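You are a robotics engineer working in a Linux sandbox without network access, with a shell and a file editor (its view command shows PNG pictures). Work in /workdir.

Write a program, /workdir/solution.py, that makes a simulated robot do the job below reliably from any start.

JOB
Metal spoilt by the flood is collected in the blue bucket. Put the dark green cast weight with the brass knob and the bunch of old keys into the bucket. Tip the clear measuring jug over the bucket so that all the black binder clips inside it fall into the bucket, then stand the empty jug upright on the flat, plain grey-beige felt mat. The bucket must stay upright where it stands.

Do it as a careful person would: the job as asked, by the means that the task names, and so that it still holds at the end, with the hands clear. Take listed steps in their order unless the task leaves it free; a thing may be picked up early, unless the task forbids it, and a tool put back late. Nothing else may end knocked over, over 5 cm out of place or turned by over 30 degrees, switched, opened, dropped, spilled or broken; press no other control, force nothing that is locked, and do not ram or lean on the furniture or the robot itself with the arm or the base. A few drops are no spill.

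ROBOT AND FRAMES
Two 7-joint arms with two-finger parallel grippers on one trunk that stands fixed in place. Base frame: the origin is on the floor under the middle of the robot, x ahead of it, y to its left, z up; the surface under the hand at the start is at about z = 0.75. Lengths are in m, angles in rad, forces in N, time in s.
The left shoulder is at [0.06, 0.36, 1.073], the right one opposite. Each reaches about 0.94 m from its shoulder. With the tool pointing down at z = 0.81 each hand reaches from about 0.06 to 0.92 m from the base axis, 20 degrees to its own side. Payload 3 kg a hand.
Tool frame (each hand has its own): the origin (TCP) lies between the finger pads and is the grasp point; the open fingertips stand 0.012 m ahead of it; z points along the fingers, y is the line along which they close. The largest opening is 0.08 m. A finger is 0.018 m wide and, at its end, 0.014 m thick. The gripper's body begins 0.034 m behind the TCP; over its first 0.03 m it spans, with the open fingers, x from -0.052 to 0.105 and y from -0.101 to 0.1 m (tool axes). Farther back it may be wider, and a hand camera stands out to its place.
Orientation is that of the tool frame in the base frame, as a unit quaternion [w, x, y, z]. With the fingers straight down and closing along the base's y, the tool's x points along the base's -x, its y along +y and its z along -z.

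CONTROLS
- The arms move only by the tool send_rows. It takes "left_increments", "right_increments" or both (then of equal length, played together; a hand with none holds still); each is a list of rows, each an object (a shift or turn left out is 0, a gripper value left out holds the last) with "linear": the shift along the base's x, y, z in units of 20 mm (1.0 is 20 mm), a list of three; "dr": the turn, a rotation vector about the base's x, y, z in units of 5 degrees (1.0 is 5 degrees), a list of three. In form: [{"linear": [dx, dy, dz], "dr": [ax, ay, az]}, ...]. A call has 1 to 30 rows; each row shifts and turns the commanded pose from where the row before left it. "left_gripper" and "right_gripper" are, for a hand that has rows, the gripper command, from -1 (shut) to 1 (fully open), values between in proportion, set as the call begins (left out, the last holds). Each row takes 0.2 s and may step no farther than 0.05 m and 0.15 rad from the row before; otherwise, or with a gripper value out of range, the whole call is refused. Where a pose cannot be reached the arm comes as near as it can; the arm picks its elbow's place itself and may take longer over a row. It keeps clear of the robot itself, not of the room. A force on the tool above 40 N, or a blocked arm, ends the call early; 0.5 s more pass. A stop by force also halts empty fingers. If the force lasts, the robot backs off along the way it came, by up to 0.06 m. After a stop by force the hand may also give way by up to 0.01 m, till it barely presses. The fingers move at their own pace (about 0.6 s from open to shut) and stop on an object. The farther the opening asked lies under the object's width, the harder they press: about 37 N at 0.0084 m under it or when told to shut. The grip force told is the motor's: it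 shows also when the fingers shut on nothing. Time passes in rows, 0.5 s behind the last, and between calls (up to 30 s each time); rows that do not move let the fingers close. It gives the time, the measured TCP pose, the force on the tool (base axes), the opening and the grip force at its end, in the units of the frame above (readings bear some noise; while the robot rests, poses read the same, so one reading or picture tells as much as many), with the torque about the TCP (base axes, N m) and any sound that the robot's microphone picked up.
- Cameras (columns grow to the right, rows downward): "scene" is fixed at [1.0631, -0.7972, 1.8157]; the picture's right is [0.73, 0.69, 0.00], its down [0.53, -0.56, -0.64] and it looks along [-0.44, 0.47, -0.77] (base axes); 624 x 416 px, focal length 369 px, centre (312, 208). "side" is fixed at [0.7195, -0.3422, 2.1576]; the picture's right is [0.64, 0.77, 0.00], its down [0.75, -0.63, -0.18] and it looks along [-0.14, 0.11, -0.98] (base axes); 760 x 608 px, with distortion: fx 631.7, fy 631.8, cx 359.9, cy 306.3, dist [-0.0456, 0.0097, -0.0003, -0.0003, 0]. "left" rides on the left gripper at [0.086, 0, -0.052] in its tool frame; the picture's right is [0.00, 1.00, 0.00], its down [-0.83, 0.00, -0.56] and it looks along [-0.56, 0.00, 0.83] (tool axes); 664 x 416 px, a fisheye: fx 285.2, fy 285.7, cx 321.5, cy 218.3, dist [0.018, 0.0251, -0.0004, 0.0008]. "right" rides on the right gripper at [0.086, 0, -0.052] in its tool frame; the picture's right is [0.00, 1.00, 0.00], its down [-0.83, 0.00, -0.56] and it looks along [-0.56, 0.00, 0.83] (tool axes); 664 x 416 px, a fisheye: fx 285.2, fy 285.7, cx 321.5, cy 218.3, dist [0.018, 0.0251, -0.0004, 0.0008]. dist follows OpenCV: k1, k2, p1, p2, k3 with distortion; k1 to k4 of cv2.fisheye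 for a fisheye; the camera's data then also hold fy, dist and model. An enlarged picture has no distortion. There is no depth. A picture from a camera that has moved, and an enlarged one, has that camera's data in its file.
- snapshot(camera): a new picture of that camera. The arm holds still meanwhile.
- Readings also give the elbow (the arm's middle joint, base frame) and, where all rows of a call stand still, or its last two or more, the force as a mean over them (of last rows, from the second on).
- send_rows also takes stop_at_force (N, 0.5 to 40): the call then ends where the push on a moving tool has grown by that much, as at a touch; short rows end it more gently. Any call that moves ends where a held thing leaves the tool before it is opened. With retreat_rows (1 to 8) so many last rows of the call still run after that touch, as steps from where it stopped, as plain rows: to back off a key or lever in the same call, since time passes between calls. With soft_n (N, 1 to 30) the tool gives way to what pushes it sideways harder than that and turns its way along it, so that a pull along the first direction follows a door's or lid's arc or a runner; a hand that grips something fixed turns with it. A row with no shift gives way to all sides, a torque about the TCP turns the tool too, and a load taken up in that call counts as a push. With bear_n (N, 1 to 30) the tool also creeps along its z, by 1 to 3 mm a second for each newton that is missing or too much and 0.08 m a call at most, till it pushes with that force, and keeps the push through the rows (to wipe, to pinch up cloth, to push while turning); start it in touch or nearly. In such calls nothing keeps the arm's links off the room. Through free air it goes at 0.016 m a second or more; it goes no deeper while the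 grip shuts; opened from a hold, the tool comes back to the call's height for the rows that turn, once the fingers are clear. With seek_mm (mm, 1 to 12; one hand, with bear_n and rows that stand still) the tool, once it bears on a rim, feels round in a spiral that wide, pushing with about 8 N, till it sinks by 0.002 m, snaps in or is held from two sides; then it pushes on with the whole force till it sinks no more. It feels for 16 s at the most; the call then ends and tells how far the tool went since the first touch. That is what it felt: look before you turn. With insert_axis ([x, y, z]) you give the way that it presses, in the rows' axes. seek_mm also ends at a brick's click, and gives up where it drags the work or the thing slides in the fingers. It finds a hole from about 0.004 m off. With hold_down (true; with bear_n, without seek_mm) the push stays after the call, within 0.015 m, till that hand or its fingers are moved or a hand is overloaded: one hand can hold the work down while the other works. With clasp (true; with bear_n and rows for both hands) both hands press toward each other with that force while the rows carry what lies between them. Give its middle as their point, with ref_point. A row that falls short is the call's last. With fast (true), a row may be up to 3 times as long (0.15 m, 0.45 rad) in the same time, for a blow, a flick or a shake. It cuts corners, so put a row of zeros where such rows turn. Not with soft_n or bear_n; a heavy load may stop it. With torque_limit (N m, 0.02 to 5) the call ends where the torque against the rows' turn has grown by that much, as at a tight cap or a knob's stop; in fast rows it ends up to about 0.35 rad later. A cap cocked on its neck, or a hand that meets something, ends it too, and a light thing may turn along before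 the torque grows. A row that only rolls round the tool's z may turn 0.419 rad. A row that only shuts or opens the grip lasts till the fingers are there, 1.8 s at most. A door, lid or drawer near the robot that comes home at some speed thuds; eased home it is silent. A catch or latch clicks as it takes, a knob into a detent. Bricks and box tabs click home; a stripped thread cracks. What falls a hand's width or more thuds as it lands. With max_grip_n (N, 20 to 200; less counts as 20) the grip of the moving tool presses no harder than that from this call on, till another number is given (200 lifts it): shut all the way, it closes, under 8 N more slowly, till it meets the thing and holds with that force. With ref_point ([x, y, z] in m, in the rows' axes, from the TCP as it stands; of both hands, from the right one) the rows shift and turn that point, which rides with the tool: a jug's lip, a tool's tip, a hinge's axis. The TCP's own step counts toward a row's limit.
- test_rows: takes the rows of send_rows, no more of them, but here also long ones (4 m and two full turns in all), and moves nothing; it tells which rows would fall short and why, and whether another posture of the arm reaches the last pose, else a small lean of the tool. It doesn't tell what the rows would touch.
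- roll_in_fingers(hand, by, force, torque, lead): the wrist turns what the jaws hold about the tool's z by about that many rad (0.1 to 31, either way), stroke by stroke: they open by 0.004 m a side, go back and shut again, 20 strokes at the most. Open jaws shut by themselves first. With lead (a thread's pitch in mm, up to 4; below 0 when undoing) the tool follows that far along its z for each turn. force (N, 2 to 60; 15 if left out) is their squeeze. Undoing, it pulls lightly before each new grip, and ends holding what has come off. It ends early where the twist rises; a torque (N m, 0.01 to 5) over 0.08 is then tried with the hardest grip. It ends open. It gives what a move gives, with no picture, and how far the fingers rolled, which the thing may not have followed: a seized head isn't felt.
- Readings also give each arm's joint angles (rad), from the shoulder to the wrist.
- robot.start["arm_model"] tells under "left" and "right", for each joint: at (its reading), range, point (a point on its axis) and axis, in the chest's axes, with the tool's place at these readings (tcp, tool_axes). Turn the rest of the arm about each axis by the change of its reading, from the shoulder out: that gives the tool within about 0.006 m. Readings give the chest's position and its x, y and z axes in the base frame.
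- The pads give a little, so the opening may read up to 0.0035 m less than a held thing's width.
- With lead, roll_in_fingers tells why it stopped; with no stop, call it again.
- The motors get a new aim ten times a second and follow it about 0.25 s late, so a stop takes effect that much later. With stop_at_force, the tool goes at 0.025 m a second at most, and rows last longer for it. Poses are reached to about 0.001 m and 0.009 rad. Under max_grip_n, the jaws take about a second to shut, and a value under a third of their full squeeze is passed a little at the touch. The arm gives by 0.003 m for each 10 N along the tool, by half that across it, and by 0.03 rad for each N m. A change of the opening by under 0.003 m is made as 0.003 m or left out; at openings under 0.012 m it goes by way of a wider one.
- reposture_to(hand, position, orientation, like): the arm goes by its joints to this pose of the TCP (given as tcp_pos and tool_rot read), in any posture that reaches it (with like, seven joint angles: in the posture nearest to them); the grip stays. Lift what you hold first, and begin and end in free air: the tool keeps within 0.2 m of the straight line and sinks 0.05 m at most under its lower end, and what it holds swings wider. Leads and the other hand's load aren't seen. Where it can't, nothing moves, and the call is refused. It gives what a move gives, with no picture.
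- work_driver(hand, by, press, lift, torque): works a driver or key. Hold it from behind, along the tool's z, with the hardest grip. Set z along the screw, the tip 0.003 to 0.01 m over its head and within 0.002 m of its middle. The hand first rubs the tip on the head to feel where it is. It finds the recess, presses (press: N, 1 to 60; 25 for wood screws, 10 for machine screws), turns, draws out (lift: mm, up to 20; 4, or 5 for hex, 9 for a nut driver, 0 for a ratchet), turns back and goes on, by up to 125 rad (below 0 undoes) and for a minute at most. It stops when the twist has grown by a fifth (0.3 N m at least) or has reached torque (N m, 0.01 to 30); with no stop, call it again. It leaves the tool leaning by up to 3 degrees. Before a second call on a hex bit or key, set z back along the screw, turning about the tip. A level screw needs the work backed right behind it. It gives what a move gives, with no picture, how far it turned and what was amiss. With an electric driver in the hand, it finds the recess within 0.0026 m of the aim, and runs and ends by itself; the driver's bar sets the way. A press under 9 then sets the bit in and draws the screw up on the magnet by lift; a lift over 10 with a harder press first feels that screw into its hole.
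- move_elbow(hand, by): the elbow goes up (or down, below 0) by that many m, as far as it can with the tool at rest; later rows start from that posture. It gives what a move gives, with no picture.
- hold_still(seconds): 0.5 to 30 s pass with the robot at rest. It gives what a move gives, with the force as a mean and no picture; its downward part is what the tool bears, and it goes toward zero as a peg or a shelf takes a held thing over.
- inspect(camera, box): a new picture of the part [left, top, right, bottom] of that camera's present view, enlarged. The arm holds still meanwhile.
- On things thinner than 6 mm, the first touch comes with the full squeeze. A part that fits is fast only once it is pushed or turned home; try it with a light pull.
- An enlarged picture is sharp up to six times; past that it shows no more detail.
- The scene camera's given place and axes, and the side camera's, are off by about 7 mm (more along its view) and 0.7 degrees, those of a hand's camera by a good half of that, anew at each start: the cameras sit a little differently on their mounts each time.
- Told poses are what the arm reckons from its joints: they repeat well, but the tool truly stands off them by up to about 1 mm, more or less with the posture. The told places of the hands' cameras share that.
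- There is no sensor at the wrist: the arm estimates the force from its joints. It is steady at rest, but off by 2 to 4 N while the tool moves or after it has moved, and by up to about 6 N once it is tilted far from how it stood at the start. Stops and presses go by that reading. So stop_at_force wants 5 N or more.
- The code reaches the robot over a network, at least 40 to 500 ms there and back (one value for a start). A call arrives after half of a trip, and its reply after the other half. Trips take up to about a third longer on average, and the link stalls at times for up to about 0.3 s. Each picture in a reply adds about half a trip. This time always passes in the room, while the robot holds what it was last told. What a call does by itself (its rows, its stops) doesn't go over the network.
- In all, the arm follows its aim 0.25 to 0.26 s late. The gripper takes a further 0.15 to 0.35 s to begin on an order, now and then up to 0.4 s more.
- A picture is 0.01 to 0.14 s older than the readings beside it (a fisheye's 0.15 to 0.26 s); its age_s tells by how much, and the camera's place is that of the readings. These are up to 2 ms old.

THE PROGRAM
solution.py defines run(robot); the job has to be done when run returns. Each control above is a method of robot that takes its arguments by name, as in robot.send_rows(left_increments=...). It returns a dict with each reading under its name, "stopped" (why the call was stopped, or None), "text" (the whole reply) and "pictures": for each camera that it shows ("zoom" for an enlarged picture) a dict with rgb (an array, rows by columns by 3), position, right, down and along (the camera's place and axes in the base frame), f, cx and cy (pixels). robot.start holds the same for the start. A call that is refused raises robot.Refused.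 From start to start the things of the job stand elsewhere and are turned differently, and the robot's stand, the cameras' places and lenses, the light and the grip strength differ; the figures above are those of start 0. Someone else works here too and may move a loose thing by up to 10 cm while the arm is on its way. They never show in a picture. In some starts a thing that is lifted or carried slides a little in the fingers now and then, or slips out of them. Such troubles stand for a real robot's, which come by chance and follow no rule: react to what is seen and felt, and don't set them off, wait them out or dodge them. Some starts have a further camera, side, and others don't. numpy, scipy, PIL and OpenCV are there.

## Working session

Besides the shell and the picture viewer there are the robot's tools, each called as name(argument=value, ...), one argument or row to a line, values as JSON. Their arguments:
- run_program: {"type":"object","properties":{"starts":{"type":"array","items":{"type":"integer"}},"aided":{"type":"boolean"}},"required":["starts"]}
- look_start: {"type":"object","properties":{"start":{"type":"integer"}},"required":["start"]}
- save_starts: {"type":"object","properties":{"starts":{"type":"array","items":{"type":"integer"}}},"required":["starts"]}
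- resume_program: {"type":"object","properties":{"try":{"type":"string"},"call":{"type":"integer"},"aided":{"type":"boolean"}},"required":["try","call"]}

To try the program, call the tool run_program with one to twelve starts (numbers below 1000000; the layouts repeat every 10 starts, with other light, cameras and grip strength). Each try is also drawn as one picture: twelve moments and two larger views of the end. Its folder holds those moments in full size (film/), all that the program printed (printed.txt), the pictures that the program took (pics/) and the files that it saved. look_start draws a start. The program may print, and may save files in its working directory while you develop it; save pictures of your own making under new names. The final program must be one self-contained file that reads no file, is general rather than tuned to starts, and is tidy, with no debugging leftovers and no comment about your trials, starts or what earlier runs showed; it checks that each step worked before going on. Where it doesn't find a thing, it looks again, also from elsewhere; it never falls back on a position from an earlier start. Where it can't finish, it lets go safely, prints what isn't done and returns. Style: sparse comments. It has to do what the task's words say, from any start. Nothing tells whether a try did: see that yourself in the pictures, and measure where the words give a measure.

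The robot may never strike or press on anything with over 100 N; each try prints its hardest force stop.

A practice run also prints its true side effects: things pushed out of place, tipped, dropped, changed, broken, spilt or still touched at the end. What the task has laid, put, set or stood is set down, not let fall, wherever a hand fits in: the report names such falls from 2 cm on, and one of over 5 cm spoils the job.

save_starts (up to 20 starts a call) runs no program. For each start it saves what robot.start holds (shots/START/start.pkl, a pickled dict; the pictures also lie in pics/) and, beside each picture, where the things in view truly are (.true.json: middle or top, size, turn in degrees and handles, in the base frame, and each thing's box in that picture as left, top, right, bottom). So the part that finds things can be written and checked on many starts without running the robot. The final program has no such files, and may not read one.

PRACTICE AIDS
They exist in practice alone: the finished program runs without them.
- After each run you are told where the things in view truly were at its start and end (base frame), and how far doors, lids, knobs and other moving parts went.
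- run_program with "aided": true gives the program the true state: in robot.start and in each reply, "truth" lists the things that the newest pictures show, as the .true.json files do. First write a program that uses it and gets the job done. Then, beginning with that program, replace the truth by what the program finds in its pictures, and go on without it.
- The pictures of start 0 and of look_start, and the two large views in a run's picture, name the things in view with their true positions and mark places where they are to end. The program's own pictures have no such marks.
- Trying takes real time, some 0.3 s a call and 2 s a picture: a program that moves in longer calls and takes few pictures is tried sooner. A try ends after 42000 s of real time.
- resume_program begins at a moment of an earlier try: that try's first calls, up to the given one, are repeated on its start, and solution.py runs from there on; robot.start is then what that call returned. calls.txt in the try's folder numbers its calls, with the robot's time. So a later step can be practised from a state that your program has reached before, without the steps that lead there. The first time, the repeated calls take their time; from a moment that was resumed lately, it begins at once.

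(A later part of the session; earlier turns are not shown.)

```bash
cd /workdir && ls runs | tail -15 && ls runs/031_start2717 && cat runs/031_start2717/printed.txt && cat solution.py
```

```text
030_start67
030_start68
030_start69
030_start76
030_start78
031_start2010
031_start2111
031_start2212
031_start2313
031_start2414
031_start2515
031_start2616
031_start2717
031_start2818
031_start2919
calls.txt
film
film.png
pics
printed.txt
solution.py
Not done: tipping the clips into the bucket; standing the empty jug on the mat.
"""Puts the weight and the keys into the bucket with the left hand; empties the jug and stands it with the right."""
import collections
import contextlib
import itertools

import cv2
import numpy as np
from numpy.linalg import norm
from scipy.spatial.transform import Rotation

STEPS = {'weight': 'putting the weight into the bucket', 'keys': 'putting the keys into the bucket',
         'clips': 'tipping the clips into the bucket', 'jug': 'standing the empty jug on the mat'}

TABLE = 0.75
RIM = 1.015
CARRY = RIM + 0.077
JUG_CARRY = RIM + 0.21
FAR = 9.0
BENT_ELBOW = 0.72
SHUT_WIDTH = 0.0012
LEAST_GAIN = 4e-4
UP = np.array([0.0, 0.0, 1.0])
DOWN = np.diag([-1.0, 1.0, -1.0])
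CAMERA = np.array([0.086, 0, -0.052])

# The tool's pose on the handle, from the foot of a jug whose spout points along x.
HOOK_PLACE = np.array([-0.071, 0, 0.1325])
HOOK_TURN = Rotation.from_euler('xz', (90, -13), degrees=True).as_matrix() @ DOWN

# Spheres (x, y, z, radius) round the gripper's body, in the tool frame.
HAND = np.array(
    [(x, y, z, 0.004) for x, z in ((-0.02, -0.039), (0.02, -0.039), (-0.026, -0.075), (0.026, -0.075))
     for y in np.linspace(-0.099, 0.099, 7)]
    + [(x, y, z, 0.004) for x, z in ((-0.049, -0.05), (-0.049, -0.083), (0.08, -0.04), (0.102, -0.052), (0.095, -0.075))
       for y in (-0.014, 0.014)]
    + [(0, 0, -0.135, 0.06), (0, 0, -0.2, 0.052), (0, 0, -0.24, 0.052)])

Seen = collections.namedtuple('Seen', 'point yaw score upright clutter back', defaults=(True, None, None))
Grip = collections.namedtuple('Grip', 'cost yaw height opening least most')


def spin(vector):
    return Rotation.from_rotvec(vector).as_matrix()


def about(axis, degrees):
    return spin(np.radians(degrees) * np.eye(3)['xyz'.index(axis)])


def turn_between(a, b):
    return Rotation.from_matrix(b @ a.T).as_rotvec()


def at(xy, z):
    return np.array([xy[0], xy[1], z])


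def steps(start, poses, step, turn):
    """Evenly spaced poses from start through the given ones."""
    for (p0, r0), (p1, r1) in zip([start, *poses], poses):
        twist = turn_between(r0, r1)
        count = int(max(norm(p1 - p0) / step, norm(twist) / turn)) + 1
        for part in np.arange(1, count + 1) / count:
            yield p0 + part * (p1 - p0), spin(part * twist) @ r0


class Arm:
    def __init__(self, robot, side, shoulder_swing=np.pi):
        self.robot, self.side, self.shoulder_swing = robot, side, shoulder_swing
        model, start = robot.start['arm_model'][side], robot.start
        chest, origin = np.array(start['chest axes']), np.array(start['chest position'])
        self.zero, self.limits = np.array(model['at']), np.array(model['range']).T
        self.pivots, self.tip = model['point'] @ chest + origin, model['tcp'] @ chest + origin
        self.hinges, self.tool = model['axis'] @ chest, (model['tool_axes'] @ chest).T
        self.home = np.array([0.45, 0.5 if side == 'left' else -0.5, 1.25]), DOWN
        self.read(start)

    def read(self, reply):
        w, x, y, z = reply[self.side + '_tool_rot']
        self.rot = Rotation.from_quat([x, y, z, w]).as_matrix()
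        self.pos = np.array(reply[self.side + '_tcp_pos'])
        self.joints = np.array(reply[self.side + '_joint angles'])
        self.width = reply[self.side + '_gripper_width']
        self.holds = self.width > SHUT_WIDTH and reply[self.side + '_finger_force'] > 5
        self.stopped = reply.get('stopped')

    def move(self, *poses, step=0.04, turn=0.12, opening=None, **options):
        """Goes through the poses; tells whether it arrived."""
        path = [(self.pos, self.rot), *steps((self.pos, self.rot), poses, step, turn)]
        rows = [{'linear': ((p1 - p0) / 0.02).tolist(), 'dr': (np.degrees(turn_between(r0, r1)) / 5).tolist()}
                for (p0, r0), (p1, r1) in zip(path, path[1:])] or [{}]
        if opening is not None:
            options[self.side + '_gripper'] = opening / 0.04 - 1
        for first in range(0, len(rows), 30):
            self.read(self.robot.send_rows(**{self.side + '_increments': rows[first:first + 30]}, **options))
            pos, rot = path[min(first + 30, len(path) - 1)]
            if self.stopped or norm(self.pos - pos) > 0.012 or norm(turn_between(self.rot, rot)) > 0.05:
                return False
        return True

    def go_home(self):
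        """Goes up and aside, and brings back an elbow that has wandered."""
        self.move((at(self.pos, max(self.pos[2], CARRY)), self.rot), self.home, opening=0.08)
        if abs(self.joints - self.zero)[[0, 2]].max() > 0.8:
            with contextlib.suppress(self.robot.Refused):
                self.read(self.robot.reposture_to(hand=self.side, position=self.home[0].tolist(),
                                                  orientation=[0, 0, 1, 0], like=self.zero.tolist()))

    def touch_down(self, pos, rot):
        """Lowers the tool until it is stopped twice at one height."""
        for _ in range(5):
            height = self.pos[2]
            if self.move((pos, rot), step=0.012, stop_at_force=5) or height - self.pos[2] < 0.003:
                break

    def view(self):
        return View(self.robot.snapshot(camera=self.side)['pictures'][self.side], self.rot, self.width)

    def zoom(self, view, point, span):
        if not view.shows(point):
            return view
        middle, half = view.pixels(point), span * view.focal[0] / norm(point - view.eye)
        box = np.clip([*(middle - half), *(middle + half)], 0, view.rgb.shape[1::-1] * 2).astype(int).tolist()
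        return View(self.robot.inspect(camera=self.side, box=box)['pictures']['zoom'], self.rot, self.width)

    def chain(self, joints):
        rot, shift, points, axes = np.eye(3), np.zeros(3), [], []
        for point, axis, step in zip(self.pivots, self.hinges, spin(self.hinges * (joints - self.zero)[:, None])):
            points.append(rot @ point + shift)
            axes.append(rot @ axis)
            shift, rot = shift + rot @ (point - step @ point), rot @ step
        return rot @ self.tip + shift, rot @ self.tool, np.array(points), np.array(axes)

    def sweep(self, poses):
        """Spheres that the wrist and forearm pass through on the way; None if it is out of reach."""
        joints, spheres = self.joints, []
        low, high = self.limits[0] + 0.04, self.limits[1] - 0.04
        low[3] = BENT_ELBOW
        for pos, rot in steps((self.pos, self.rot), poses, 0.03, 0.12):
            for _ in range(15):
                tip, tool, points, axes = self.chain(joints)
                error = np.r_[pos - tip, 0.3 * turn_between(tool, rot)]
                if norm(error) < (0.002 if spheres else 0.015):
                    break
                lever = np.r_[np.cross(axes, tip - points).T, 0.3 * axes.T]
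                joints = joints + lever.T @ np.linalg.solve(lever @ lever.T + 2e-4 * np.eye(6), error)
                joints = np.clip(joints, low, high)
            else:
                return None
            if abs(joints[0]) > max(self.shoulder_swing, abs(self.joints[0]) + 0.2):
                return None
            inward = axes[5] * (1 if self.side == 'right' else -1)
            back = axes[4] * np.sign(axes[4] @ (points[3] - points[5]))
            spheres += [(*points[5] + a * inward + b * back, r) for a, b, r in (
                (0, 0, 0.055), (0.045, 0, 0.06), (0.085, 0, 0.058), (0.085, 0.07, 0.042),
                (0.075, 0.14, 0.042), (0.02, 0.22, 0.068), (0, 0.3, 0.065))]
        return np.array(spheres)


class Bench:
    """What the arms have to keep clear of: the top, the bucket and the books along the back."""

    def __init__(self, bucket=(FAR, FAR), back=0.85):
        self.bucket, self.back = np.array(bucket), back

    def outward(self, point, radius):
        """The level shift that takes a point to at least that far from the bucket's axis."""
        off = point[:2] - self.bucket
        return at(off * max(0, radius / norm(off) - 1), 0)

    def gap(self, spheres, inside=False):
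        x, z = spheres[:, 0], spheres[:, 2]
        off = norm(spheres[:, :2] - self.bucket, axis=1)
        beyond = off - np.interp(z, (TABLE, RIM), (0.100, 0.127) if inside else (0.103, 0.131))
        wall = np.hypot(beyond if inside else np.maximum(beyond, 0), np.maximum(z - RIM, 0))
        handle = np.hypot(off - 0.141, z - RIM + 0.019) - 0.019
        books = np.hypot(np.maximum(self.back - x, 0), np.maximum(z - 1.0, 0))
        return (np.min([wall, handle, books, z - TABLE + 0.004], axis=0) - spheres[:, 3]).min()

    def hand_gap(self, poses, inside=False):
        return self.gap(np.vstack([np.c_[pos + HAND[:, :3] @ rot.T, HAND[:, 3]] for pos, rot in poses]), inside)

    def allows(self, arm, poses, margin=0.012, inside=False):
        if self.hand_gap(poses[-1:], inside) < margin:
            return False
        if self.hand_gap(steps(poses[0], poses, 0.02, 0.1), inside) < margin:
            return False
        spheres = arm.sweep(poses)
        return spheres is not None and self.gap(spheres, inside) > margin

    def route(self, arm, poses, margin):
        """The poses, or a detour to them, if the way is free."""
        return next((path for path in (poses, [arm.home, *poses]) if self.allows(arm, path, margin)), None)


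class View:
    """A hand camera's picture with its place and lens."""

    def __init__(self, picture, tool, opening=0.08):
        self.rgb, self.eye = np.asarray(picture['rgb']), np.array(picture['position'])
        self.tool, self.opening = tool, opening
        self.focal = np.array([picture['f'], picture.get('fy', picture['f'])])
        self.centre = np.array([picture['cx'], picture['cy']])
        self.bend = picture['dist'] if picture.get('model') == 'fisheye' else None
        left, _, right = np.linalg.svd([picture['right'], picture['down'], picture['along']])
        self.axes = left @ right

    def pixels(self, points):
        local = (points - self.eye) @ self.axes.T
        off = norm(local[..., :2], axis=-1, keepdims=True) + 1e-12
        angle = np.minimum(np.arctan2(off, local[..., 2:]), 1.5)
        spread = np.tan(angle) if self.bend is None else angle * np.polyval([*self.bend[::-1], 1], angle ** 2)
        return local[..., :2] / off * spread * self.focal + self.centre

    def shows(self, points):
        """Which points lie inside the picture and are not behind the fingers."""
        pixels, rays = self.pixels(points), points - self.eye
        inside = ((pixels > 2) & (pixels < np.array(self.rgb.shape[1::-1]) - 3)).all(axis=-1)
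        x, y, z = np.moveaxis(rays @ self.tool, -1, 0)
        fingers = (x + 1.1 * z < 0) & (0.077 * abs(y) < -x * (self.opening / 2 + 0.035))
        return inside & (rays @ self.axes[2] > 0.45 * norm(rays, axis=-1)) & ~fingers & (x + 3 * z > 0)


class Plan:
    """A picture redrawn as seen from straight above on a level plane: rows along x, columns along y."""

    def __init__(self, view, centre, half, res):
        self.res, self.z = res, centre[2]
        self.xy = lattice(half, res) + centre[:2]
        points = np.dstack([self.xy, np.full(self.xy.shape[:2], self.z)])
        pixels = view.pixels(points).astype(np.float32)
        blur = max(0.7, 0.5 * res * view.focal[0] / norm(centre - view.eye))
        smooth = cv2.GaussianBlur(view.rgb.astype(np.float32), (0, 0), blur)
        self.seen = view.shows(points)
        self.log = np.log(cv2.remap(smooth, pixels[..., 0], pixels[..., 1], cv2.INTER_LINEAR) + 6)
        red, yellow = self.log[..., 0] - self.log[..., 1], self.log[..., 1] - self.log[..., 2]
        self.blue = ramp(-red - yellow, 0.3, 0.7)
        sample = self.seen & (red > max(0.07, 0.5 * np.percentile(red * self.seen, 90)))
        wood = [np.median(c[sample]) if sample.sum() > 50 else usual
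                for c, usual in ((red, 0.3), (yellow, 0.3), (self.log[..., 1], 4.5))]
        self.red = (red - wood[0]) * max(1, 0.28 / wood[0])
        self.yellow, self.light = yellow - wood[1], self.log[..., 1] - wood[2]
        self.other = ramp(-self.red, 0.08, 0.24)

    def within(self, point, radius):
        return norm(self.xy - point[:2], axis=2) < radius

    def peak(self, score):
        """The best score, and its place to a part of a cell."""
        i, j = np.unravel_index(np.argmax(score[1:-1, 1:-1]), np.subtract(score.shape, 2))
        lines = score[i:i + 3, j + 1], score[i + 1, j:j + 3]
        shift = [(c - a) / max(4 * b - 2 * a - 2 * c, 1e-9) for a, b, c in lines]
        return score[i + 1, j + 1], at(self.xy[i + 1, j + 1] + np.clip(shift, -0.5, 0.5) * self.res, self.z)

    def match(self, feature, pattern, half, yaws=(0,), where=True):
        """Best (score, point, yaw) of a pattern(u, v), a zero-mean kernel, over places and turns."""
        found, layers = [], cv2.split(feature.astype(np.float32))
        for yaw in yaws:
            u, v = np.moveaxis(lattice(half, self.res) @ about('z', yaw)[:2, :2], -1, 0)
            kernels = cv2.split(pattern(u, v).astype(np.float32))
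            score = sum(cv2.filter2D(layer, -1, kernel) for layer, kernel in zip(layers, kernels))
            found.append((*self.peak(score * where * self.seen), yaw))
        return max(found, key=lambda f: f[0])

    def match_turned(self, feature, pattern, half, where):
        _, point, yaw = self.match(feature, pattern, half, range(0, 360, 10), where)
        return self.match(feature, pattern, half, yaw + np.arange(-6, 7, 1.5), where & self.within(point, 0.01))


def lattice(half, res):
    line = np.arange(-round(half / res), round(half / res) + 1) * res
    return np.dstack(np.meshgrid(line, line, indexing='ij'))


def ramp(value, low, high):
    return np.clip((value - low) / (high - low), 0, 1)


def contrast(gap, inner, outer):
    """Kernel: the mean just inside an outline minus the mean just outside it."""
    inside, around = (gap < 0) & (gap > -inner), (gap >= 0) & (gap < outer)
    return inside / inside.sum() - around / around.sum()


def slab(u, v, length, width):
    return np.maximum(abs(u) - length / 2, abs(v) - width / 2)


def slope(image):
    return norm(np.gradient(image, axis=(0, 1)), axis=0).max(axis=2)


def directions(image, floor):
    """Edge directions as doubled angles, fading out for slopes under floor."""
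    dx, dy = np.gradient(np.atleast_3d(image), axis=(0, 1))
    xx, yy, xy = (dx * dx).sum(2), (dy * dy).sum(2), (dx * dy).sum(2)
    return np.dstack([xx - yy, 2 * xy]) / (xx + yy + floor ** 2)[..., None]


def outline(gap):
    """Kernel: how well edges run along an outline."""
    near = np.exp(-(gap / 0.0025) ** 2)
    return directions(gap, 1e-6) * near[..., None] / near.sum()


def keys_pattern(u, v):
< truncated lines 330-523 >
... seen._replace(point=at(place, seen.point[2]), back=find_back(wide, place)), error < 0.016

    def find_bucket(self):
        views = (View(self.robot.start['pictures'][arm.side], arm.rot) for arm in (self.left, self.right))
        found = [find_bucket(view, (0.62, 0), 0.35) for view in views]
        for x, y in ((0.45, 0.15), (0.45, 0.45), (0.3, 0.0), (0.6, 0.1)):
            if any(found):
                self.bench.bucket = max(filter(None, found), key=lambda seen: seen.score).point[:2]
                return True
            self.left.move((np.array([x, y, 1.25]), DOWN))
            found = [find_bucket(self.left.view(), (x + 0.15, y - 0.1), 0.35)]
        return False

    def bucket_moved(self, view):
        seen = find_bucket(view, self.bench.bucket, 0.11)
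        moved = seen is not None and norm(seen.point[:2] - self.bench.bucket) > 0.02
        if moved:
            self.bench.bucket = seen.point[:2]
        return moved

    def look_in_bucket(self):
        for _ in range(2):
            view = self.look(self.left, at(self.bench.bucket, RIM), distance=0.19)
            if not self.bucket_moved(view):
                break
        if seen := find_bucket(view, self.bench.bucket, 0.02):
            self.bench.bucket = seen.point[:2]
        floor = at(self.bench.bucket, TABLE)
        return bucket_contents(self.left.zoom(view, floor, 0.135), self.bench.bucket)

    def collect(self, find, grips):
        """Puts one thing into the bucket, and fetches it again wherever it falls."""
        before, last, failed = self.look_in_bucket(), [], []
        for _ in range(12):
            ring = [self.bench.bucket + 0.27 * about('z', way)[:2, 0] for way in (90, 140, 45, 180)]
            seen = self.search(self.left, find, [*last, (0.43, 0.42), *ring, (0.55, 0.7), (0.7, 0.45), (0.3, 0.5)])
            if seen is None:
                break
            last = [seen.point[:2] - (0.08, 0)]
            if self.pick(find, seen, grips(seen), failed):
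                delivered = self.deliver()
                contents = self.look_in_bucket()
                if delivered and contents > before + LEAST_GAIN:
                    return True
        return self.look_in_bucket() > before + LEAST_GAIN

    def ways_to(self, bench, pos, rot, margin):
        """The ways in to a grip and out to beside the rim. The rim is crossed where a fallen thing stays in reach."""
        near = pos - 0.06 * rot[:, 2]
        clear = near + bench.outward(near, 0.235)
        way_in = [(clear + 0.1 * UP, rot), (clear, rot), (near, rot), (pos, rot)]
        if bench.hand_gap(way_in) < margin:
            return None
        own = np.degrees(np.arctan2(*(clear[:2] - bench.bucket)[::-1]))
        for way, radius in ((np.clip(own % 360, 105, 125), 0.25), (own, 0.25), (own, 0.3)):
            gate = at(bench.bucket + radius * about('z', way)[:2, 0], CARRY), about('z', yaw_of(rot)) @ DOWN
            if path := bench.route(self.left, [*way_in, (near, rot), (clear, rot), gate], margin):
                return path[:-3], path[-3:]
        return None

    def plan_pick(self, seen, grips, failed):
        """The easiest grip there is room for; close by the bucket, one on the thing's outer part."""
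        bench, choices = Bench(self.bench.bucket, seen.back), []
        for grip, lean in itertools.product(grips, range(-60, 61, 6)):
            rot = about('z', grip.yaw) @ about('y', lean) @ DOWN
            cost = grip.cost + 2 * abs(lean) + 0.15 * abs(yaw_of(rot))
            choices.append((cost + sum(80 for other in failed if norm(turn_between(rot, other)) < 0.3), grip, rot))
        choices.sort(key=lambda choice: choice[0])
        for shift, margin in ((0, 0.02), (0, 0.007), (0.01, 0.005), (0.02, 0.005), (0.03, 0.005)):
            point = seen.point + bench.outward(seen.point, norm(seen.point[:2] - bench.bucket) + shift)
            for _, grip, rot in choices:
                tips_down = TABLE - 0.0005 - 0.012 * rot[2, 2] + 0.009 * abs(rot[2, 0])
                if ways := self.ways_to(bench, at(point, max(grip.height, tips_down)), rot, margin):
                    return *ways, grip, shift > 0
        return None

    def pick(self, find, seen, grips, failed):
        """Takes the thing and lifts it to beside the bucket's rim; tells whether it was taken."""
        arm, plan = self.left, self.plan_pick(seen, grips, failed)
        if plan is None:
            return False
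        way_in, way_out, grip, drag = plan
        self.last_pick, taken = [way_in[-1], *way_out], False
        arm.move(*way_in[:-3], opening=grip.opening)
        if not Bench(self.bench.bucket, seen.back).allows(arm, way_in[-3:], 0.002):  # the elbow picks its own place
            failed.append(arm.rot)
            return False
        if arm.move(*way_in[-3:-1]) and still_there(arm.view(), find, seen):
            pos, rot = way_in[-1]
            if arm.move((pos - 0.01 * rot[:, 2], rot), step=0.015, stop_at_force=8):
                arm.move((pos, rot), step=0.0006, stop_at_force=6)
            arm.move(opening=0)
            taken = not drag and grip.least < arm.width < grip.most
            if drag and arm.holds:
                arm.move((at(way_out[1][0], arm.pos[2] + 0.002), arm.rot), step=0.012)
                way_out = way_out[1:]
            elif not taken:
                failed.append(arm.rot)
            if not taken:
                arm.move(opening=grip.opening)
        for pose in way_out:
            arm.move(pose) or arm.move(pose)
        return taken

    def plan_lowering(self):
        """Poses over the bucket and as deep in it as the hand and wrist have room."""
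        arm, best = self.left, None
        held = yaw_of(arm.rot)
        for rot in itertools.chain(*zip(leaning(held, (8, 16, 24)), leaning(held / 2, (8, 16, 24)))):
            middle = self.bench.bucket + 0.06 * rot[:2, 2]
            top = at(middle, CARRY), rot
            if arm.sweep([top]) is None:
                continue
            depths = np.arange(TABLE + 0.06, CARRY, 0.01)
            z = next((z for z in depths if self.bench.allows(arm, [top, (at(middle, z), rot)], 0.011, True)), CARRY)
            if best is None or z < best[1][0][2]:
                best = top, (at(middle, z), rot)
            if z < 0.92:
                break
        return best

    def deliver(self):
        """Lowers the held thing into the bucket; tells whether it left the fingers inside the rim."""
        arm = self.left
        for _ in range(2):
            plan = self.plan_lowering()
            if not arm.holds or plan is None or not arm.move(plan[0]):
                break
            if not self.bucket_moved(arm.view()):
                arm.move(plan[1], stop_at_force=10)
                break
        inside = norm(arm.pos[:2] - self.bench.bucket) < 0.1
        if arm.holds and not inside:
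            self.put_back()
        arm.move(opening=0.08)
        arm.move((at(arm.pos, CARRY), arm.rot))
        return inside

    def put_back(self):
        arm, (grip, *way_out) = self.left, self.last_pick
        arm.move((at(arm.pos, CARRY), arm.rot), *way_out[::-1])
        arm.touch_down(*grip)
        arm.move(opening=0.08)
        arm.move(*way_out)

    def hook_jug(self, jug):
        """Takes the jug with one finger through its handle and lifts it above the bucket's rim."""
        arm, heading = self.right, about('z', jug.yaw)
        pos, rot = self.jug_foot + heading @ HOOK_PLACE, heading @ HOOK_TURN
        entry = pos - 0.005 * heading[:, 0]
        near = entry - 0.06 * rot[:, 2]
        clear = pos + 0.015 * UP + self.bench.outward(jug.point, 0.245)
        way_in = [(near + 0.16 * UP, rot), (near, rot)]
        way_out = [(pos + 0.015 * UP, rot), (clear, rot), (at(clear, JUG_CARRY), rot)]
        path = self.bench.route(arm, [*way_in, (pos, rot), *way_out], 0.01)
        if path is None:
            return False
        if arm.move(*path[:-4], opening=0.04):
            floor = find_jug_floor(arm.view(), self.jug_foot)
            if norm(floor.point[:2] - jug.point[:2]) < 0.025 and arm.move((entry, rot), (pos, rot), step=0.015):
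                arm.move(opening=0)
                if 0.007 < arm.width < 0.0125:
                    arm.move(*way_out)
                    return arm.holds
                arm.move(opening=0.04)
        arm.move((entry, rot), *way_in[::-1], step=0.025)
        return False

    def plan_pour(self):
        """The hand rolls on the spot over the bucket, so the lip stays inside the rim even if the jug swings."""
        arm, bucket = self.right, self.bench.bucket
        bearing = np.degrees(np.arctan2(*(bucket - arm.pivots[0, :2])[::-1]))
        for tilt, short, first, last in itertools.product((135, 125, 115), (0.02, 0.04), (45, 60, 75), (25, 10, 40)):
            path = []
            for roll in np.linspace(0, tilt, 10):
                rot = level_tool(bearing + np.interp(roll, (0, 105), (first, last))) @ about('z', roll)
                path.append((at(bucket, np.interp(roll, (0, 75), (JUG_CARRY, 1.175))) - short * rot[:, 2], rot))
            if self.bench.allows(arm, path, 0.02):
                return path
        return None

    def pour(self):
        arm, path = self.right, None
        for _ in range(3):
            path = self.plan_pour()
            if path is None or not arm.move(path[0]):
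                return False
            if not self.bucket_moved(self.left.view()):
                break
        arm.move(*path[1:7])
        arm.move(*path[7:], turn=0.07)
        pos, rot = path[-1]
        tipped = arm.move(*[(pos + 0.012 * UP, rot), (pos, rot)] * 3)
        arm.move(*path[-2::-1])
        return tipped and arm.holds

    def stand_jug(self, place):
        """Sets the jug down, draws the finger out level, and shuts the jaws to feel that the handle is gone."""
        arm = self.right
        for yaw in (-20, 0, -40, 20, -60):
            heading = about('z', yaw)
            pos, level = place + heading @ HOOK_PLACE, heading @ HOOK_TURN
            path = [(at(pos, JUG_CARRY), level), (pos + 0.06 * UP, level)]
            if self.bench.allows(arm, [*path, (pos, level), (pos - 0.08 * level[:, 2], level)], 0.02):
                break
        arm.move(path[0])
        for _ in range(3):
            arm.move(path[1])
            swing = self.lower_jug(pos, level)
            arm.move(opening=0.024)
            middle = at(arm.pos + 0.022 * np.sin(np.radians(swing)) * heading[:, 0], pos[2])
            arm.move((middle, level))
            arm.move(opening=0.035)
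            arm.move((middle - 0.08 * level[:, 2], level), step=0.02)
            arm.move(opening=0)
            if not arm.holds:
                break
        arm.move((arm.pos + 0.2 * UP, level))

    def lower_jug(self, pos, level):
        """Sets the jug down by touch. If it touches early it has swung: the hand rolls it upright and tells how far."""
        arm, swing = self.right, 0
        for _ in range(7):
            rot = level @ about('z', -swing)
            arm.touch_down(pos - 0.04 * UP, rot)
            early = arm.pos[2] - pos[2] + 0.012 * (1 - np.cos(np.radians(swing)))
            if early < 0.007 or swing >= 70:
                break
            swing = min(70, swing + early / 0.002)
            arm.move((arm.pos + 0.012 * UP, rot), (arm.pos + 0.012 * UP, level @ about('z', -swing)))
        return swing

    def empty_jug(self):
        """Pours the jug out and stands it on the mat, until a look at it shows both."""
        arm, poured, guess = self.right, False, None
        spots = [(0.45, -0.4), (0.45, -0.15), (0.5, -0.7), (0.65, -0.35)]
        before = self.look_in_bucket()
        self.look(self.left, at(self.bench.bucket + (-0.06, 0.35), RIM), distance=0.33)
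        for tries_left in range(7, -1, -1):
            mat = next(filter(None, self.survey(arm, find_mat, spots)), None)
            jug = self.search(arm, find_jug, spots, guess)
            if jug is None:
                break
            inset = -1 if mat is None else -slab(*((jug.point - mat.point) @ about('z', mat.yaw))[:2], 0.2, 0.17)
            self.jug_foot = at(jug.point, TABLE + 0.005 * (inset > 0))
            empty = dark_area(arm.view(), self.jug_foot + 0.012 * UP, 0.04) < 2e-4 and poured
            self.done['jug'] = empty and inset > 0.055
            if self.done['jug'] or (empty and mat is None) or not tries_left:
                arm.go_home()
                self.done['clips'] = empty and self.look_in_bucket() > before + LEAST_GAIN
                break
            if self.hook_jug(jug):
                poured = empty or self.pour()
                place = mat.point if mat else self.jug_foot
                guess = jug._replace(point=at(place, jug.point[2]))
                if arm.holds:
                    self.stand_jug(place)

    def work(self):
        if self.find_bucket():
            self.right.go_home()
            self.done['weight'] = self.collect(find_weight, weight_grips)
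            self.done['keys'] = self.collect(find_keys, keys_grips)
            self.empty_jug()

    def withdraw(self):
        """Sets down whatever is still held, and takes both hands clear."""
        if self.right.holds:
            self.stand_jug(self.jug_foot)
        if self.left.holds:
            self.put_back()
        self.left.go_home()
        self.right.go_home()


def level_tool(bearing):
    return about('z', bearing - 90) @ about('x', 90) @ DOWN


def still_there(view, find, seen):
    if again := find(view, seen.point, 0.04):
        return norm(again.point[:2] - seen.point[:2]) < 0.025
    plan = Plan(view, seen.point, 0.06, 0.002)
    return np.maximum(plan.other, ramp(plan.yellow, 0.15, 0.4))[plan.within(seen.point, 0.01)].mean() > 0.4


def weight_grips(seen):
    if seen.upright:
        return [Grip(0, yaw, TABLE + 0.046, 0.06, 0.022, 0.026) for yaw in range(-165, 100, 15)]
    return [Grip(3 * abs(skew), seen.yaw + skew + flip, TABLE + 0.028, 0.08, 0.02, 0.075)
            for skew in (0, -12, 12, -24, 24) for flip in (0, 180)]


def keys_grips(seen):
    """Across the heads if possible, and with the fingertips coming down on bare wood."""
    for skew, cost in {0: 0, 12: 25, -12: 25, 90: 70, 30: 110, -30: 110, 70: 110, -70: 110, 50: 150, -50: 150}.items():
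        opening = 0.066 if abs(skew) < 20 else 0.08
        along, across = abs(seen.clutter @ about('z', seen.yaw + skew)[:2, :2]).T
        cost += min(200, 2 * np.sum((along < 0.012) & (abs(across - opening / 2 - 0.007) < 0.01)))
        for flip in (0, 180):
            yield Grip(cost, seen.yaw + skew + flip, TABLE, opening, 0.015, 0.076)


def run(robot):
    job = Job(robot)
    for part in (job.work, job.withdraw):
        try:
            part()
        except robot.Refused as refusal:
            print('The robot refused a call:', refusal)
    undone = [text for name, text in STEPS.items() if not job.done.get(name)]
    print('Not done: ' + '; '.join(undone) + '.' if undone else 'Done.')
```

```bash
cd /workdir && tail -80 runs/031_start2717/calls.txt | cut -c1-220; ls runs/031_start2717/pics runs/031_start2717/film
```

```text
92 153.9 s send_rows
93 154.1 s snapshot
94 154.4 s inspect
95 158.0 s send_rows
96 159.5 s send_rows
97 159.7 s snapshot
98 162.8 s send_rows
99 166.8 s send_rows
100 168.8 s send_rows
101 169.9 s send_rows
102 170.8 s send_rows
103 173.6 s send_rows
104 175.4 s send_rows
105 177.1 s send_rows
106 178.0 s send_rows
107 181.3 s send_rows
108 181.5 s snapshot
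109 181.8 s inspect
110 182.9 s send_rows
111 183.0 s snapshot
112 183.3 s inspect
113 186.3 s send_rows
114 186.4 s snapshot
115 187.6 s send_rows
116 189.1 s send_rows
117 189.2 s snapshot
118 191.1 s send_rows
119 192.6 s send_rows
120 192.8 s snapshot
121 196.7 s send_rows
122 196.9 s snapshot
123 197.8 s inspect
124 201.6 s send_rows
125 201.7 s snapshot
126 202.6 s inspect
127 203.5 s snapshot
128 207.9 s send_rows
129 208.0 s snapshot
130 210.0 s send_rows
131 211.4 s send_rows
132 214.3 s send_rows
133 216.4 s send_rows
134 216.6 s snapshot
135 221.0 s send_rows
136 224.0 s send_rows
137 225.9 s send_rows
138 232.0 s send_rows
139 235.1 s send_rows
140 237.5 s send_rows
141 242.2 s send_rows
142 243.3 s send_rows
143 244.6 s send_rows
144 245.4 s send_rows
145 246.5 s send_rows
146 247.9 s send_rows
147 249.2 s send_rows
148 250.9 s send_rows
149 254.6 s send_rows
150 256.1 s send_rows
151 256.2 s snapshot
152 259.5 s send_rows
153 259.7 s snapshot
154 263.7 s send_rows
155 265.3 s send_rows
156 265.4 s snapshot
157 269.3 s send_rows
158 269.5 s snapshot
159 273.5 s send_rows
160 276.2 s send_rows
161 276.4 s snapshot
162 280.0 s send_rows
163 281.9 s send_rows
164 282.0 s snapshot
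165 286.3 s send_rows
166 286.4 s snapshot
167 290.6 s send_rows
168 292.9 s send_rows
169 293.0 s snapshot
170 295.8 s send_rows
171 298.3 s send_rows
runs/031_start2717/film:
00_0s.png
01_19s.png
02_37s.png
03_60s.png
04_82s.png
05_99s.png
06_130s.png
07_158s.png
08_188s.png
09_224s.png
10_265s.png
11_298s.png

runs/031_start2717/pics:
000_left.json
000_left.png
000_right.json
000_right.png
000_scene.json
000_scene.png
000_side.json
000_side.png
004_left.json
004_left.png
005_zoom.json
005_zoom.png
009_left.json
009_left.png
011_left.json
011_left.png
012_zoom.json
012_zoom.png
015_left.json
015_left.png
016_zoom.json
016_zoom.png
019_left.json
019_left.png
030_left.json
030_left.png
036_left.json
036_left.png
037_zoom.json
037_zoom.png
040_left.json
040_left.png
041_zoom.json
041_zoom.png
045_left.json
045_left.png
047_left.json
047_left.png
048_zoom.json
048_zoom.png
051_left.json
051_left.png
052_zoom.json
052_zoom.png
055_left.json
055_left.png
069_left.json
069_left.png
071_zoom.json
071_zoom.png
076_left.json
076_left.png
079_left.json
079_left.png
080_zoom.json
080_zoom.png
082_left.json
082_left.png
083_zoom.json
083_zoom.png
087_left.json
087_left.png
100_left.json
100_left.png
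101_zoom.json
101_zoom.png
105_left.json
105_left.png
108_left.json
108_left.png
111_left.json
111_left.png
112_zoom.json
112_zoom.png
114_left.json
114_left.png
115_zoom.json
115_zoom.png
119_left.json
119_left.png
132_left.json
132_left.png
133_zoom.json
133_zoom.png
135_left.json
135_left.png
136_zoom.json
136_zoom.png
138_left.json
138_left.png
142_right.json
142_right.png
145_right.json
145_right.png
147_right.json
147_right.png
148_zoom.json
148_zoom.png
151_right.json
151_right.png
152_zoom.json
152_zoom.png
153_right.json
153_right.png
155_right.json
155_right.png
161_left.json
161_left.png
181_right.json
181_right.png
183_right.json
183_right.png
187_right.json
187_right.png
189_right.json
189_right.png
192_right.json
192_right.png
196_right.json
196_right.png
198_right.json
198_right.png
201_right.json
201_right.png
```

```bash
cd /workdir && sed -n 328,525p solution.py
```

```text
    plan = Plan(view, at(near, RIM - 0.003), reach + 0.16, 0.002 + reach / 200)
    blue = np.where(plan.seen, plan.blue, 0.5)
    score, point, _ = plan.match(blue, lambda u, v: contrast(np.hypot(u, v) - 0.137, 0.008, 0.008), 0.15)
    return Seen(point, 0, score) if score > 0.3 else None


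def green_blocks(plan):
    """Outlines of dark green things of about the weight's size that lie on the bare top, each with a score."""
    surround, size = bare(plan, 0.075), int(0.012 / plan.res) | 1
    whole = cv2.erode(plan.seen.astype(np.uint8), np.ones((5, 5)), borderValue=0)
    for level in (-0.16, -0.25, -0.34):
        dark = (plan.red < level) & (plan.blue < 0.5) & (plan.light < 0.3) & plan.seen
        dark = cv2.morphologyEx(dark.astype(np.uint8), cv2.MORPH_OPEN, np.ones((size, size)))
        for border in cv2.findContours(dark, cv2.RETR_EXTERNAL, cv2.CHAIN_APPROX_NONE)[0]:
            (j, i), sides, _ = cv2.minAreaRect(border)
            short, long = np.sort(sides) * plan.res
            cells = tuple(border[:, 0, ::-1].T)
            if 0.022 < short < 0.085 and 0.045 < long < 0.13 and whole[cells].all():
                inside = cv2.fillPoly(np.zeros_like(dark), [cv2.convexHull(border)], 1) > 0
                green = ramp(-np.percentile(plan.red[inside], 25), 0.26, 0.38)
                filled = cv2.contourArea(border) / np.prod(sides)
                yield surround[int(i), int(j)] * ramp(filled, 0.4, 0.8) * green + 0.3 * level, plan.xy[cells]


def find_weight(view, near, reach):
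    plan = Plan(view, at(near, TABLE + 0.024), reach + 0.07, 0.0005 + reach / 200)
    score, body = max(green_blocks(plan), key=lambda block: block[0], default=(0, None))
    if score < 0.28:
        return None
    middle = (body.min(0) + body.max(0)) / 2
    top = Plan(view, at(middle, TABLE + 0.05), 0.035, 0.0005)
    gleam = top.other * ramp(top.log[..., 0] - np.median(top.log[..., 0][top.other > 0.5]), 0.5, 0.9)
    brass = np.maximum(ramp(top.yellow, -0.1, 0.25), gleam)
    knob, point, _ = top.match(brass, lambda u, v: contrast(np.hypot(u, v) - 0.012, 1, 0.005), 0.018,
                               where=top.within(middle, 0.01))
    stem = plan.xy[(plan.yellow > 0.3) & (plan.red < 0.15) & plan.within(middle, 0.045)]
    centre, sides, angle = cv2.minAreaRect(np.vstack([body, stem]).astype(np.float32) * 1000)
    yaw = angle + 90 * (sides[0] < sides[1])
    return Seen(point, yaw, knob) if knob > 0.55 else Seen(at(np.array(centre) / 1000, plan.z), yaw, score, False)


def find_keys(view, near, reach):
    plan = Plan(view, at(near, TABLE + 0.004), reach + 0.06, 0.0008 + reach / 300)
    size = int(0.035 / plan.res) | 1
    bucket = cv2.dilate(cv2.morphologyEx(plan.blue, cv2.MORPH_OPEN, np.ones((size, size))), np.ones((3, 3)))
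    metal = np.maximum(plan.other, ramp(plan.yellow, 0.15, 0.4)) * (1 - bucket)
    score, point, yaw = plan.match_turned(metal, keys_pattern, 0.055, bare(plan, 0.07) > 0.55)
    clutter = plan.xy[(metal > 0.5) & plan.seen] - point[:2]
    return Seen(point, yaw, score, clutter=clutter) if score > (0.65 if view.bend is None else 0.45) else None


def felt(plan):
    return plan.other * (1 - plan.blue) * ramp(plan.light, 0.1, 0.3) * ramp(plan.yellow, -0.32, -0.22)


def find_jug(view, near, reach):
    """The jug is clear: its rim is a faint line, and wood or felt shows through it."""
    plan = Plan(view, at(near, TABLE + 0.143), reach + 0.11, 0.0008 + reach / 300)
    faint = 1 / (1 + (slope(cv2.GaussianBlur(plan.log, (0, 0), 0.004 / plan.res)) / (50 * plan.res)) ** 4)
    edges = directions(np.dstack([2 * plan.red, plan.light]), 8 * plan.res) * (faint * plan.seen)[..., None]
    ground = cv2.blur(np.maximum(1 - plan.other, felt(plan)) * plan.seen, (int(0.09 / plan.res) | 1,) * 2)
    score, point, yaw = plan.match_turned(edges, jug_pattern, 0.105, (ground > 0.3) & plan.within(near, reach))
    return Seen(point, yaw, score) if score > 0.3 else None


def find_mat(view, near, reach):
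    plan = Plan(view, at(near, TABLE + 0.005), reach + 0.15, 0.003)
    score, point, yaw = plan.match(np.where(plan.seen, felt(plan), 0.3),
                                   lambda u, v: contrast(slab(u, v, 0.2, 0.17), 1, 0.015), 0.155, range(0, 180, 6))
    return Seen(point, yaw, score) if score > 0.55 else None


def find_jug_floor(view, foot):
    plan = Plan(view, foot + 0.002 * UP, 0.09, 0.0015)
    edges = directions(np.dstack([2 * plan.red, plan.light]), 0.015) * plan.seen[..., None]
    score, point, _ = plan.match(edges, lambda u, v: outline(np.hypot(u, v) - 0.048), 0.055)
    return Seen(point, 0, score)


def find_back(view, near):
    """Where the bare top ends behind a place."""
    plan = Plan(view, at(near, TABLE), 0.3, 0.004)
    clutter = np.where(plan.seen, plan.other * (1 - plan.blue), 1) > 0.5
    clutter = cv2.morphologyEx(clutter.astype(np.uint8), cv2.MORPH_OPEN, np.ones((19, 19)))
    x = np.where((clutter > 0) & (plan.xy[..., 0] > near[0]), plan.xy[..., 0], near[0] + 0.3).min(axis=0)
    return np.percentile(x[abs(plan.xy[0, :, 1] - near[1]) < 0.12], 20)


def dark_area(view, centre, radius):
    """Area of black things on a level disc."""
    plan = Plan(view, centre, radius, 0.001)
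    grey = abs(plan.log[..., 0] - plan.log[..., 2]) < 0.28
    white = np.percentile(np.log(view.rgb[..., 1] + 6.0), 97)
    return np.sum(grey & plan.within(centre, radius) & (plan.log[..., 1] < white - 0.9)) * plan.res ** 2


def bucket_contents(view, bucket):
    """Area of the outlines seen on the bucket's floor; it grows with each thing put in."""
    plan = Plan(view, at(bucket, TABLE + 0.015), 0.115, 0.001)
    return np.sum((slope(cv2.blur(plan.log, (2, 2))) > 0.14) & plan.within(bucket, 0.115)) * plan.res ** 2


def yaw_of(rot):
    return np.degrees(np.arctan2(-rot[0, 1], rot[1, 1]))


def leaning(yaw, leans):
    """The tool pointing down at that yaw, then leant ever more to all sides."""
    upright = about('z', yaw) @ DOWN
    yield upright
    for lean, way in itertools.product(leans, range(0, 360, 45)):
        yield about('z', way) @ about('y', lean) @ about('z', -way) @ upright


def cancel_mount_error(sightings):
    """Where a thing truly is, from its apparent places under different turns of the hand."""
    rows, places = [], []
    for view, point in sightings:
        ray = point - view.eye
        rows.append(np.c_[np.eye(2), (np.eye(3) - np.outer(ray / ray[2], UP))[:2] @ view.tool])
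        places.append(point[:2])
    small = np.c_[np.zeros((3, 2)), 0.08 * np.eye(3)]
    fit = np.linalg.lstsq(np.vstack([*rows, small]), np.r_[np.ravel(places), 0, 0, 0], rcond=None)[0]
    return fit[:2], norm(fit[2:])


class Job:
    def __init__(self, robot):
        self.robot, self.bench = robot, Bench()
        self.left, self.right = Arm(robot, 'left', shoulder_swing=1.2), Arm(robot, 'right')
        self.done, self.last_pick, self.jug_foot = {}, None, None

    def look(self, arm, point, yaw=0, distance=0.3):
        """A picture from above a point, with nothing in the line of sight."""
        for rot in leaning(yaw, (12, 24, 36)):
            pos = point - rot @ [0.03, 0, distance]
            sight = np.c_[np.linspace(pos + rot @ CAMERA, point, 12)[:-2], np.full(10, 0.025)]
            in_bucket = norm(point[:2] - self.bench.bucket) < 0.05
            open_sight = Bench(self.bench.bucket, FAR).gap(sight, in_bucket) > 0
            if open_sight and (path := self.bench.route(arm, [(pos, rot)], 0.04)):
                arm.move(*path, opening=0.08)
                break
        return arm.view()

    def survey(self, arm, find, spots):
        for spot in spots:
            arm.go_home()
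            yield find(self.look(arm, at(spot, TABLE), distance=0.42), np.add(spot, (0.16, 0)), 0.35)

    def search(self, arm, find, spots, guess=None):
        """Looks from one spot after another and measures the first thing that stands a closer look."""
        for seen in itertools.chain([guess], self.survey(arm, find, spots)):
            for _ in range(2):
                if seen and norm(seen.point[:2] - self.bench.bucket) > 0.1:
                    seen, steady = self.measure(arm, find, seen)
                    if steady:
                        return seen
        return None

    def measure(self, arm, find, seen):
        sightings = []
        for yaw in (-90 if arm is self.left else 80, 0):
            wide = self.look(arm, seen.point, yaw)
            seen = find(wide, seen.point, 0.11)
            if seen is None or norm(seen.point[:2] - self.bench.bucket) < 0.1:
                return None, False
            view = arm.zoom(wide, seen.point, 0.125 if find is find_jug else 0.085)
            seen = find(view, seen.point, 0.015)
            if seen is None:
                return None, False
            sightings.append((view, seen.point))
        place, error = cancel_mount_error(sightings)
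        return seen._replace(point=at(place, seen.point[2]), back=find_back(wide, place)), error < 0.016

    def find_bucket(self):
        views = (View(self.robot.start['pictures'][arm.side], arm.rot) for arm in (self.left, self.right))
        found = [find_bucket(view, (0.62, 0), 0.35) for view in views]
        for x, y in ((0.45, 0.15), (0.45, 0.45), (0.3, 0.0), (0.6, 0.1)):
            if any(found):
                self.bench.bucket = max(filter(None, found), key=lambda seen: seen.score).point[:2]
                return True
            self.left.move((np.array([x, y, 1.25]), DOWN))
            found = [find_bucket(self.left.view(), (x + 0.15, y - 0.1), 0.35)]
        return False

    def bucket_moved(self, view):
        seen = find_bucket(view, self.bench.bucket, 0.11)
        moved = seen is not None and norm(seen.point[:2] - self.bench.bucket) > 0.02
        if moved:
            self.bench.bucket = seen.point[:2]
        return moved

    def look_in_bucket(self):
        for _ in range(2):
            view = self.look(self.left, at(self.bench.bucket, RIM), distance=0.19)
            if not self.bucket_moved(view):
                break
        if seen := find_bucket(view, self.bench.bucket, 0.02):
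```

View /workdir/runs/031_start2717/film.png

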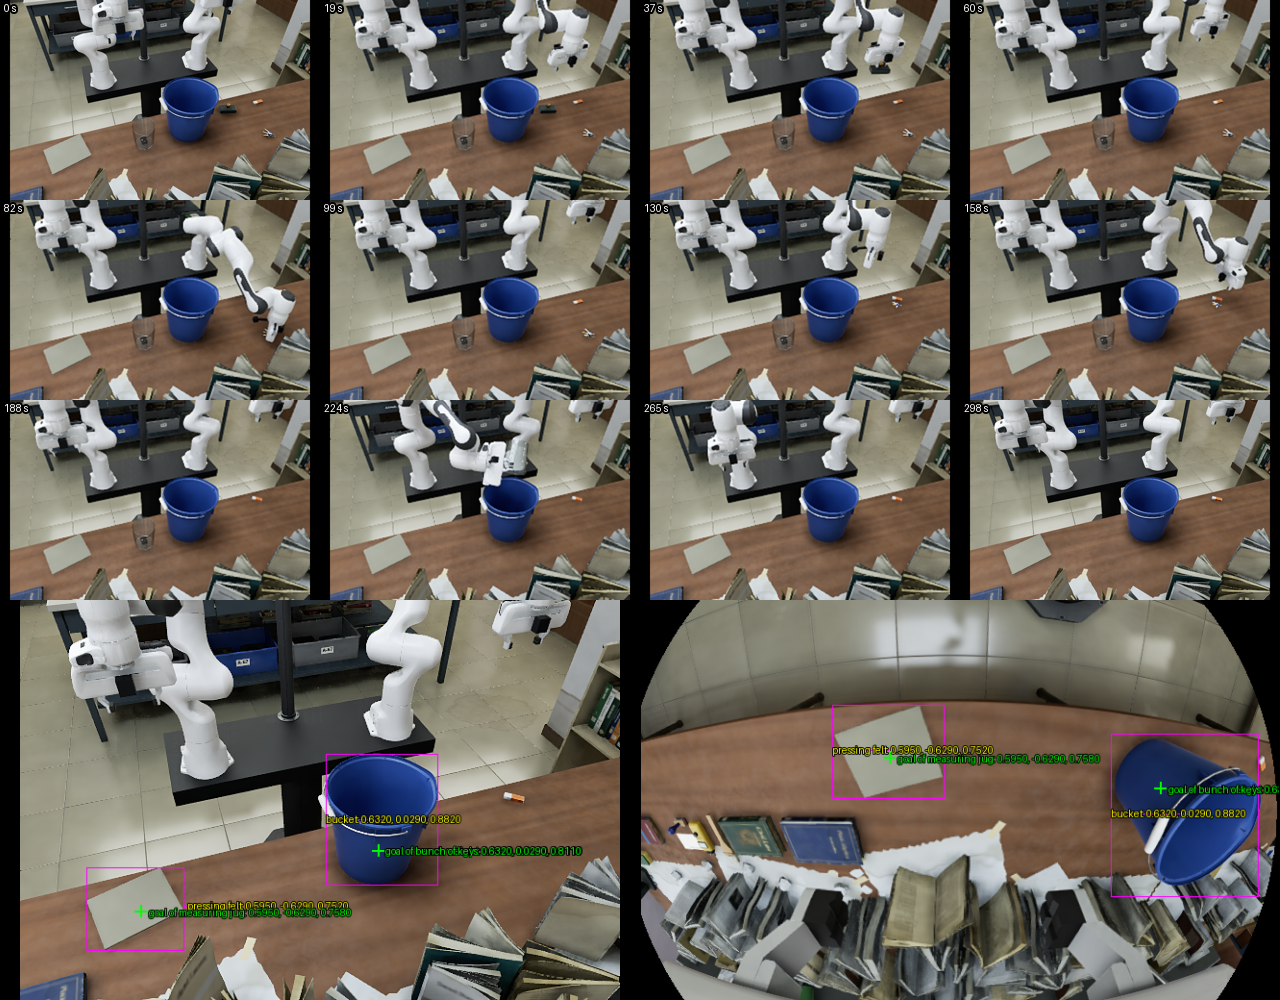

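```bash
cd /workdir && cat exp_show.py exp_head.py build.sh; cp solution.py solution_v2_9of10.py; cp exp_show.py solution.py
```

```text
def run(robot):
    print(robot.start.get('stopped')); print([l for l in robot.start['text'].split('\n') if 'right' not in l and 'chest' not in l])
    o=robot.snapshot(camera='scene')
    for t in o['truth']:
        if t['name'] in('bucket','bunch of keys','bench weight'): print(t['name'],t['centre'],t['yaw'])

def jt(tag,job):
    a=job.right; t=ST['truth']['measuring jug']; 
    axis=tc(t); d=a.pos[:2]-axis; h=about('z',t['yaw'])[:2,:2]
    print('%-8s tcp %s w %.4f | jug %s yaw %.0f tilt %s | tcp in jug (out,side) %s z %.4f'%(tag,a.pos,a.width,t['centre'],t['yaw'],t['tilt'],(d@h).round(4),a.pos[2]-.755))
#!/bin/bash
cd /workdir; cat core.py vis.py find.py job.py > solution.py
[ "$1" = dev ] && cat spy.py $2 >> solution.py
python3 -c "import solution" && wc -l solution.py
```

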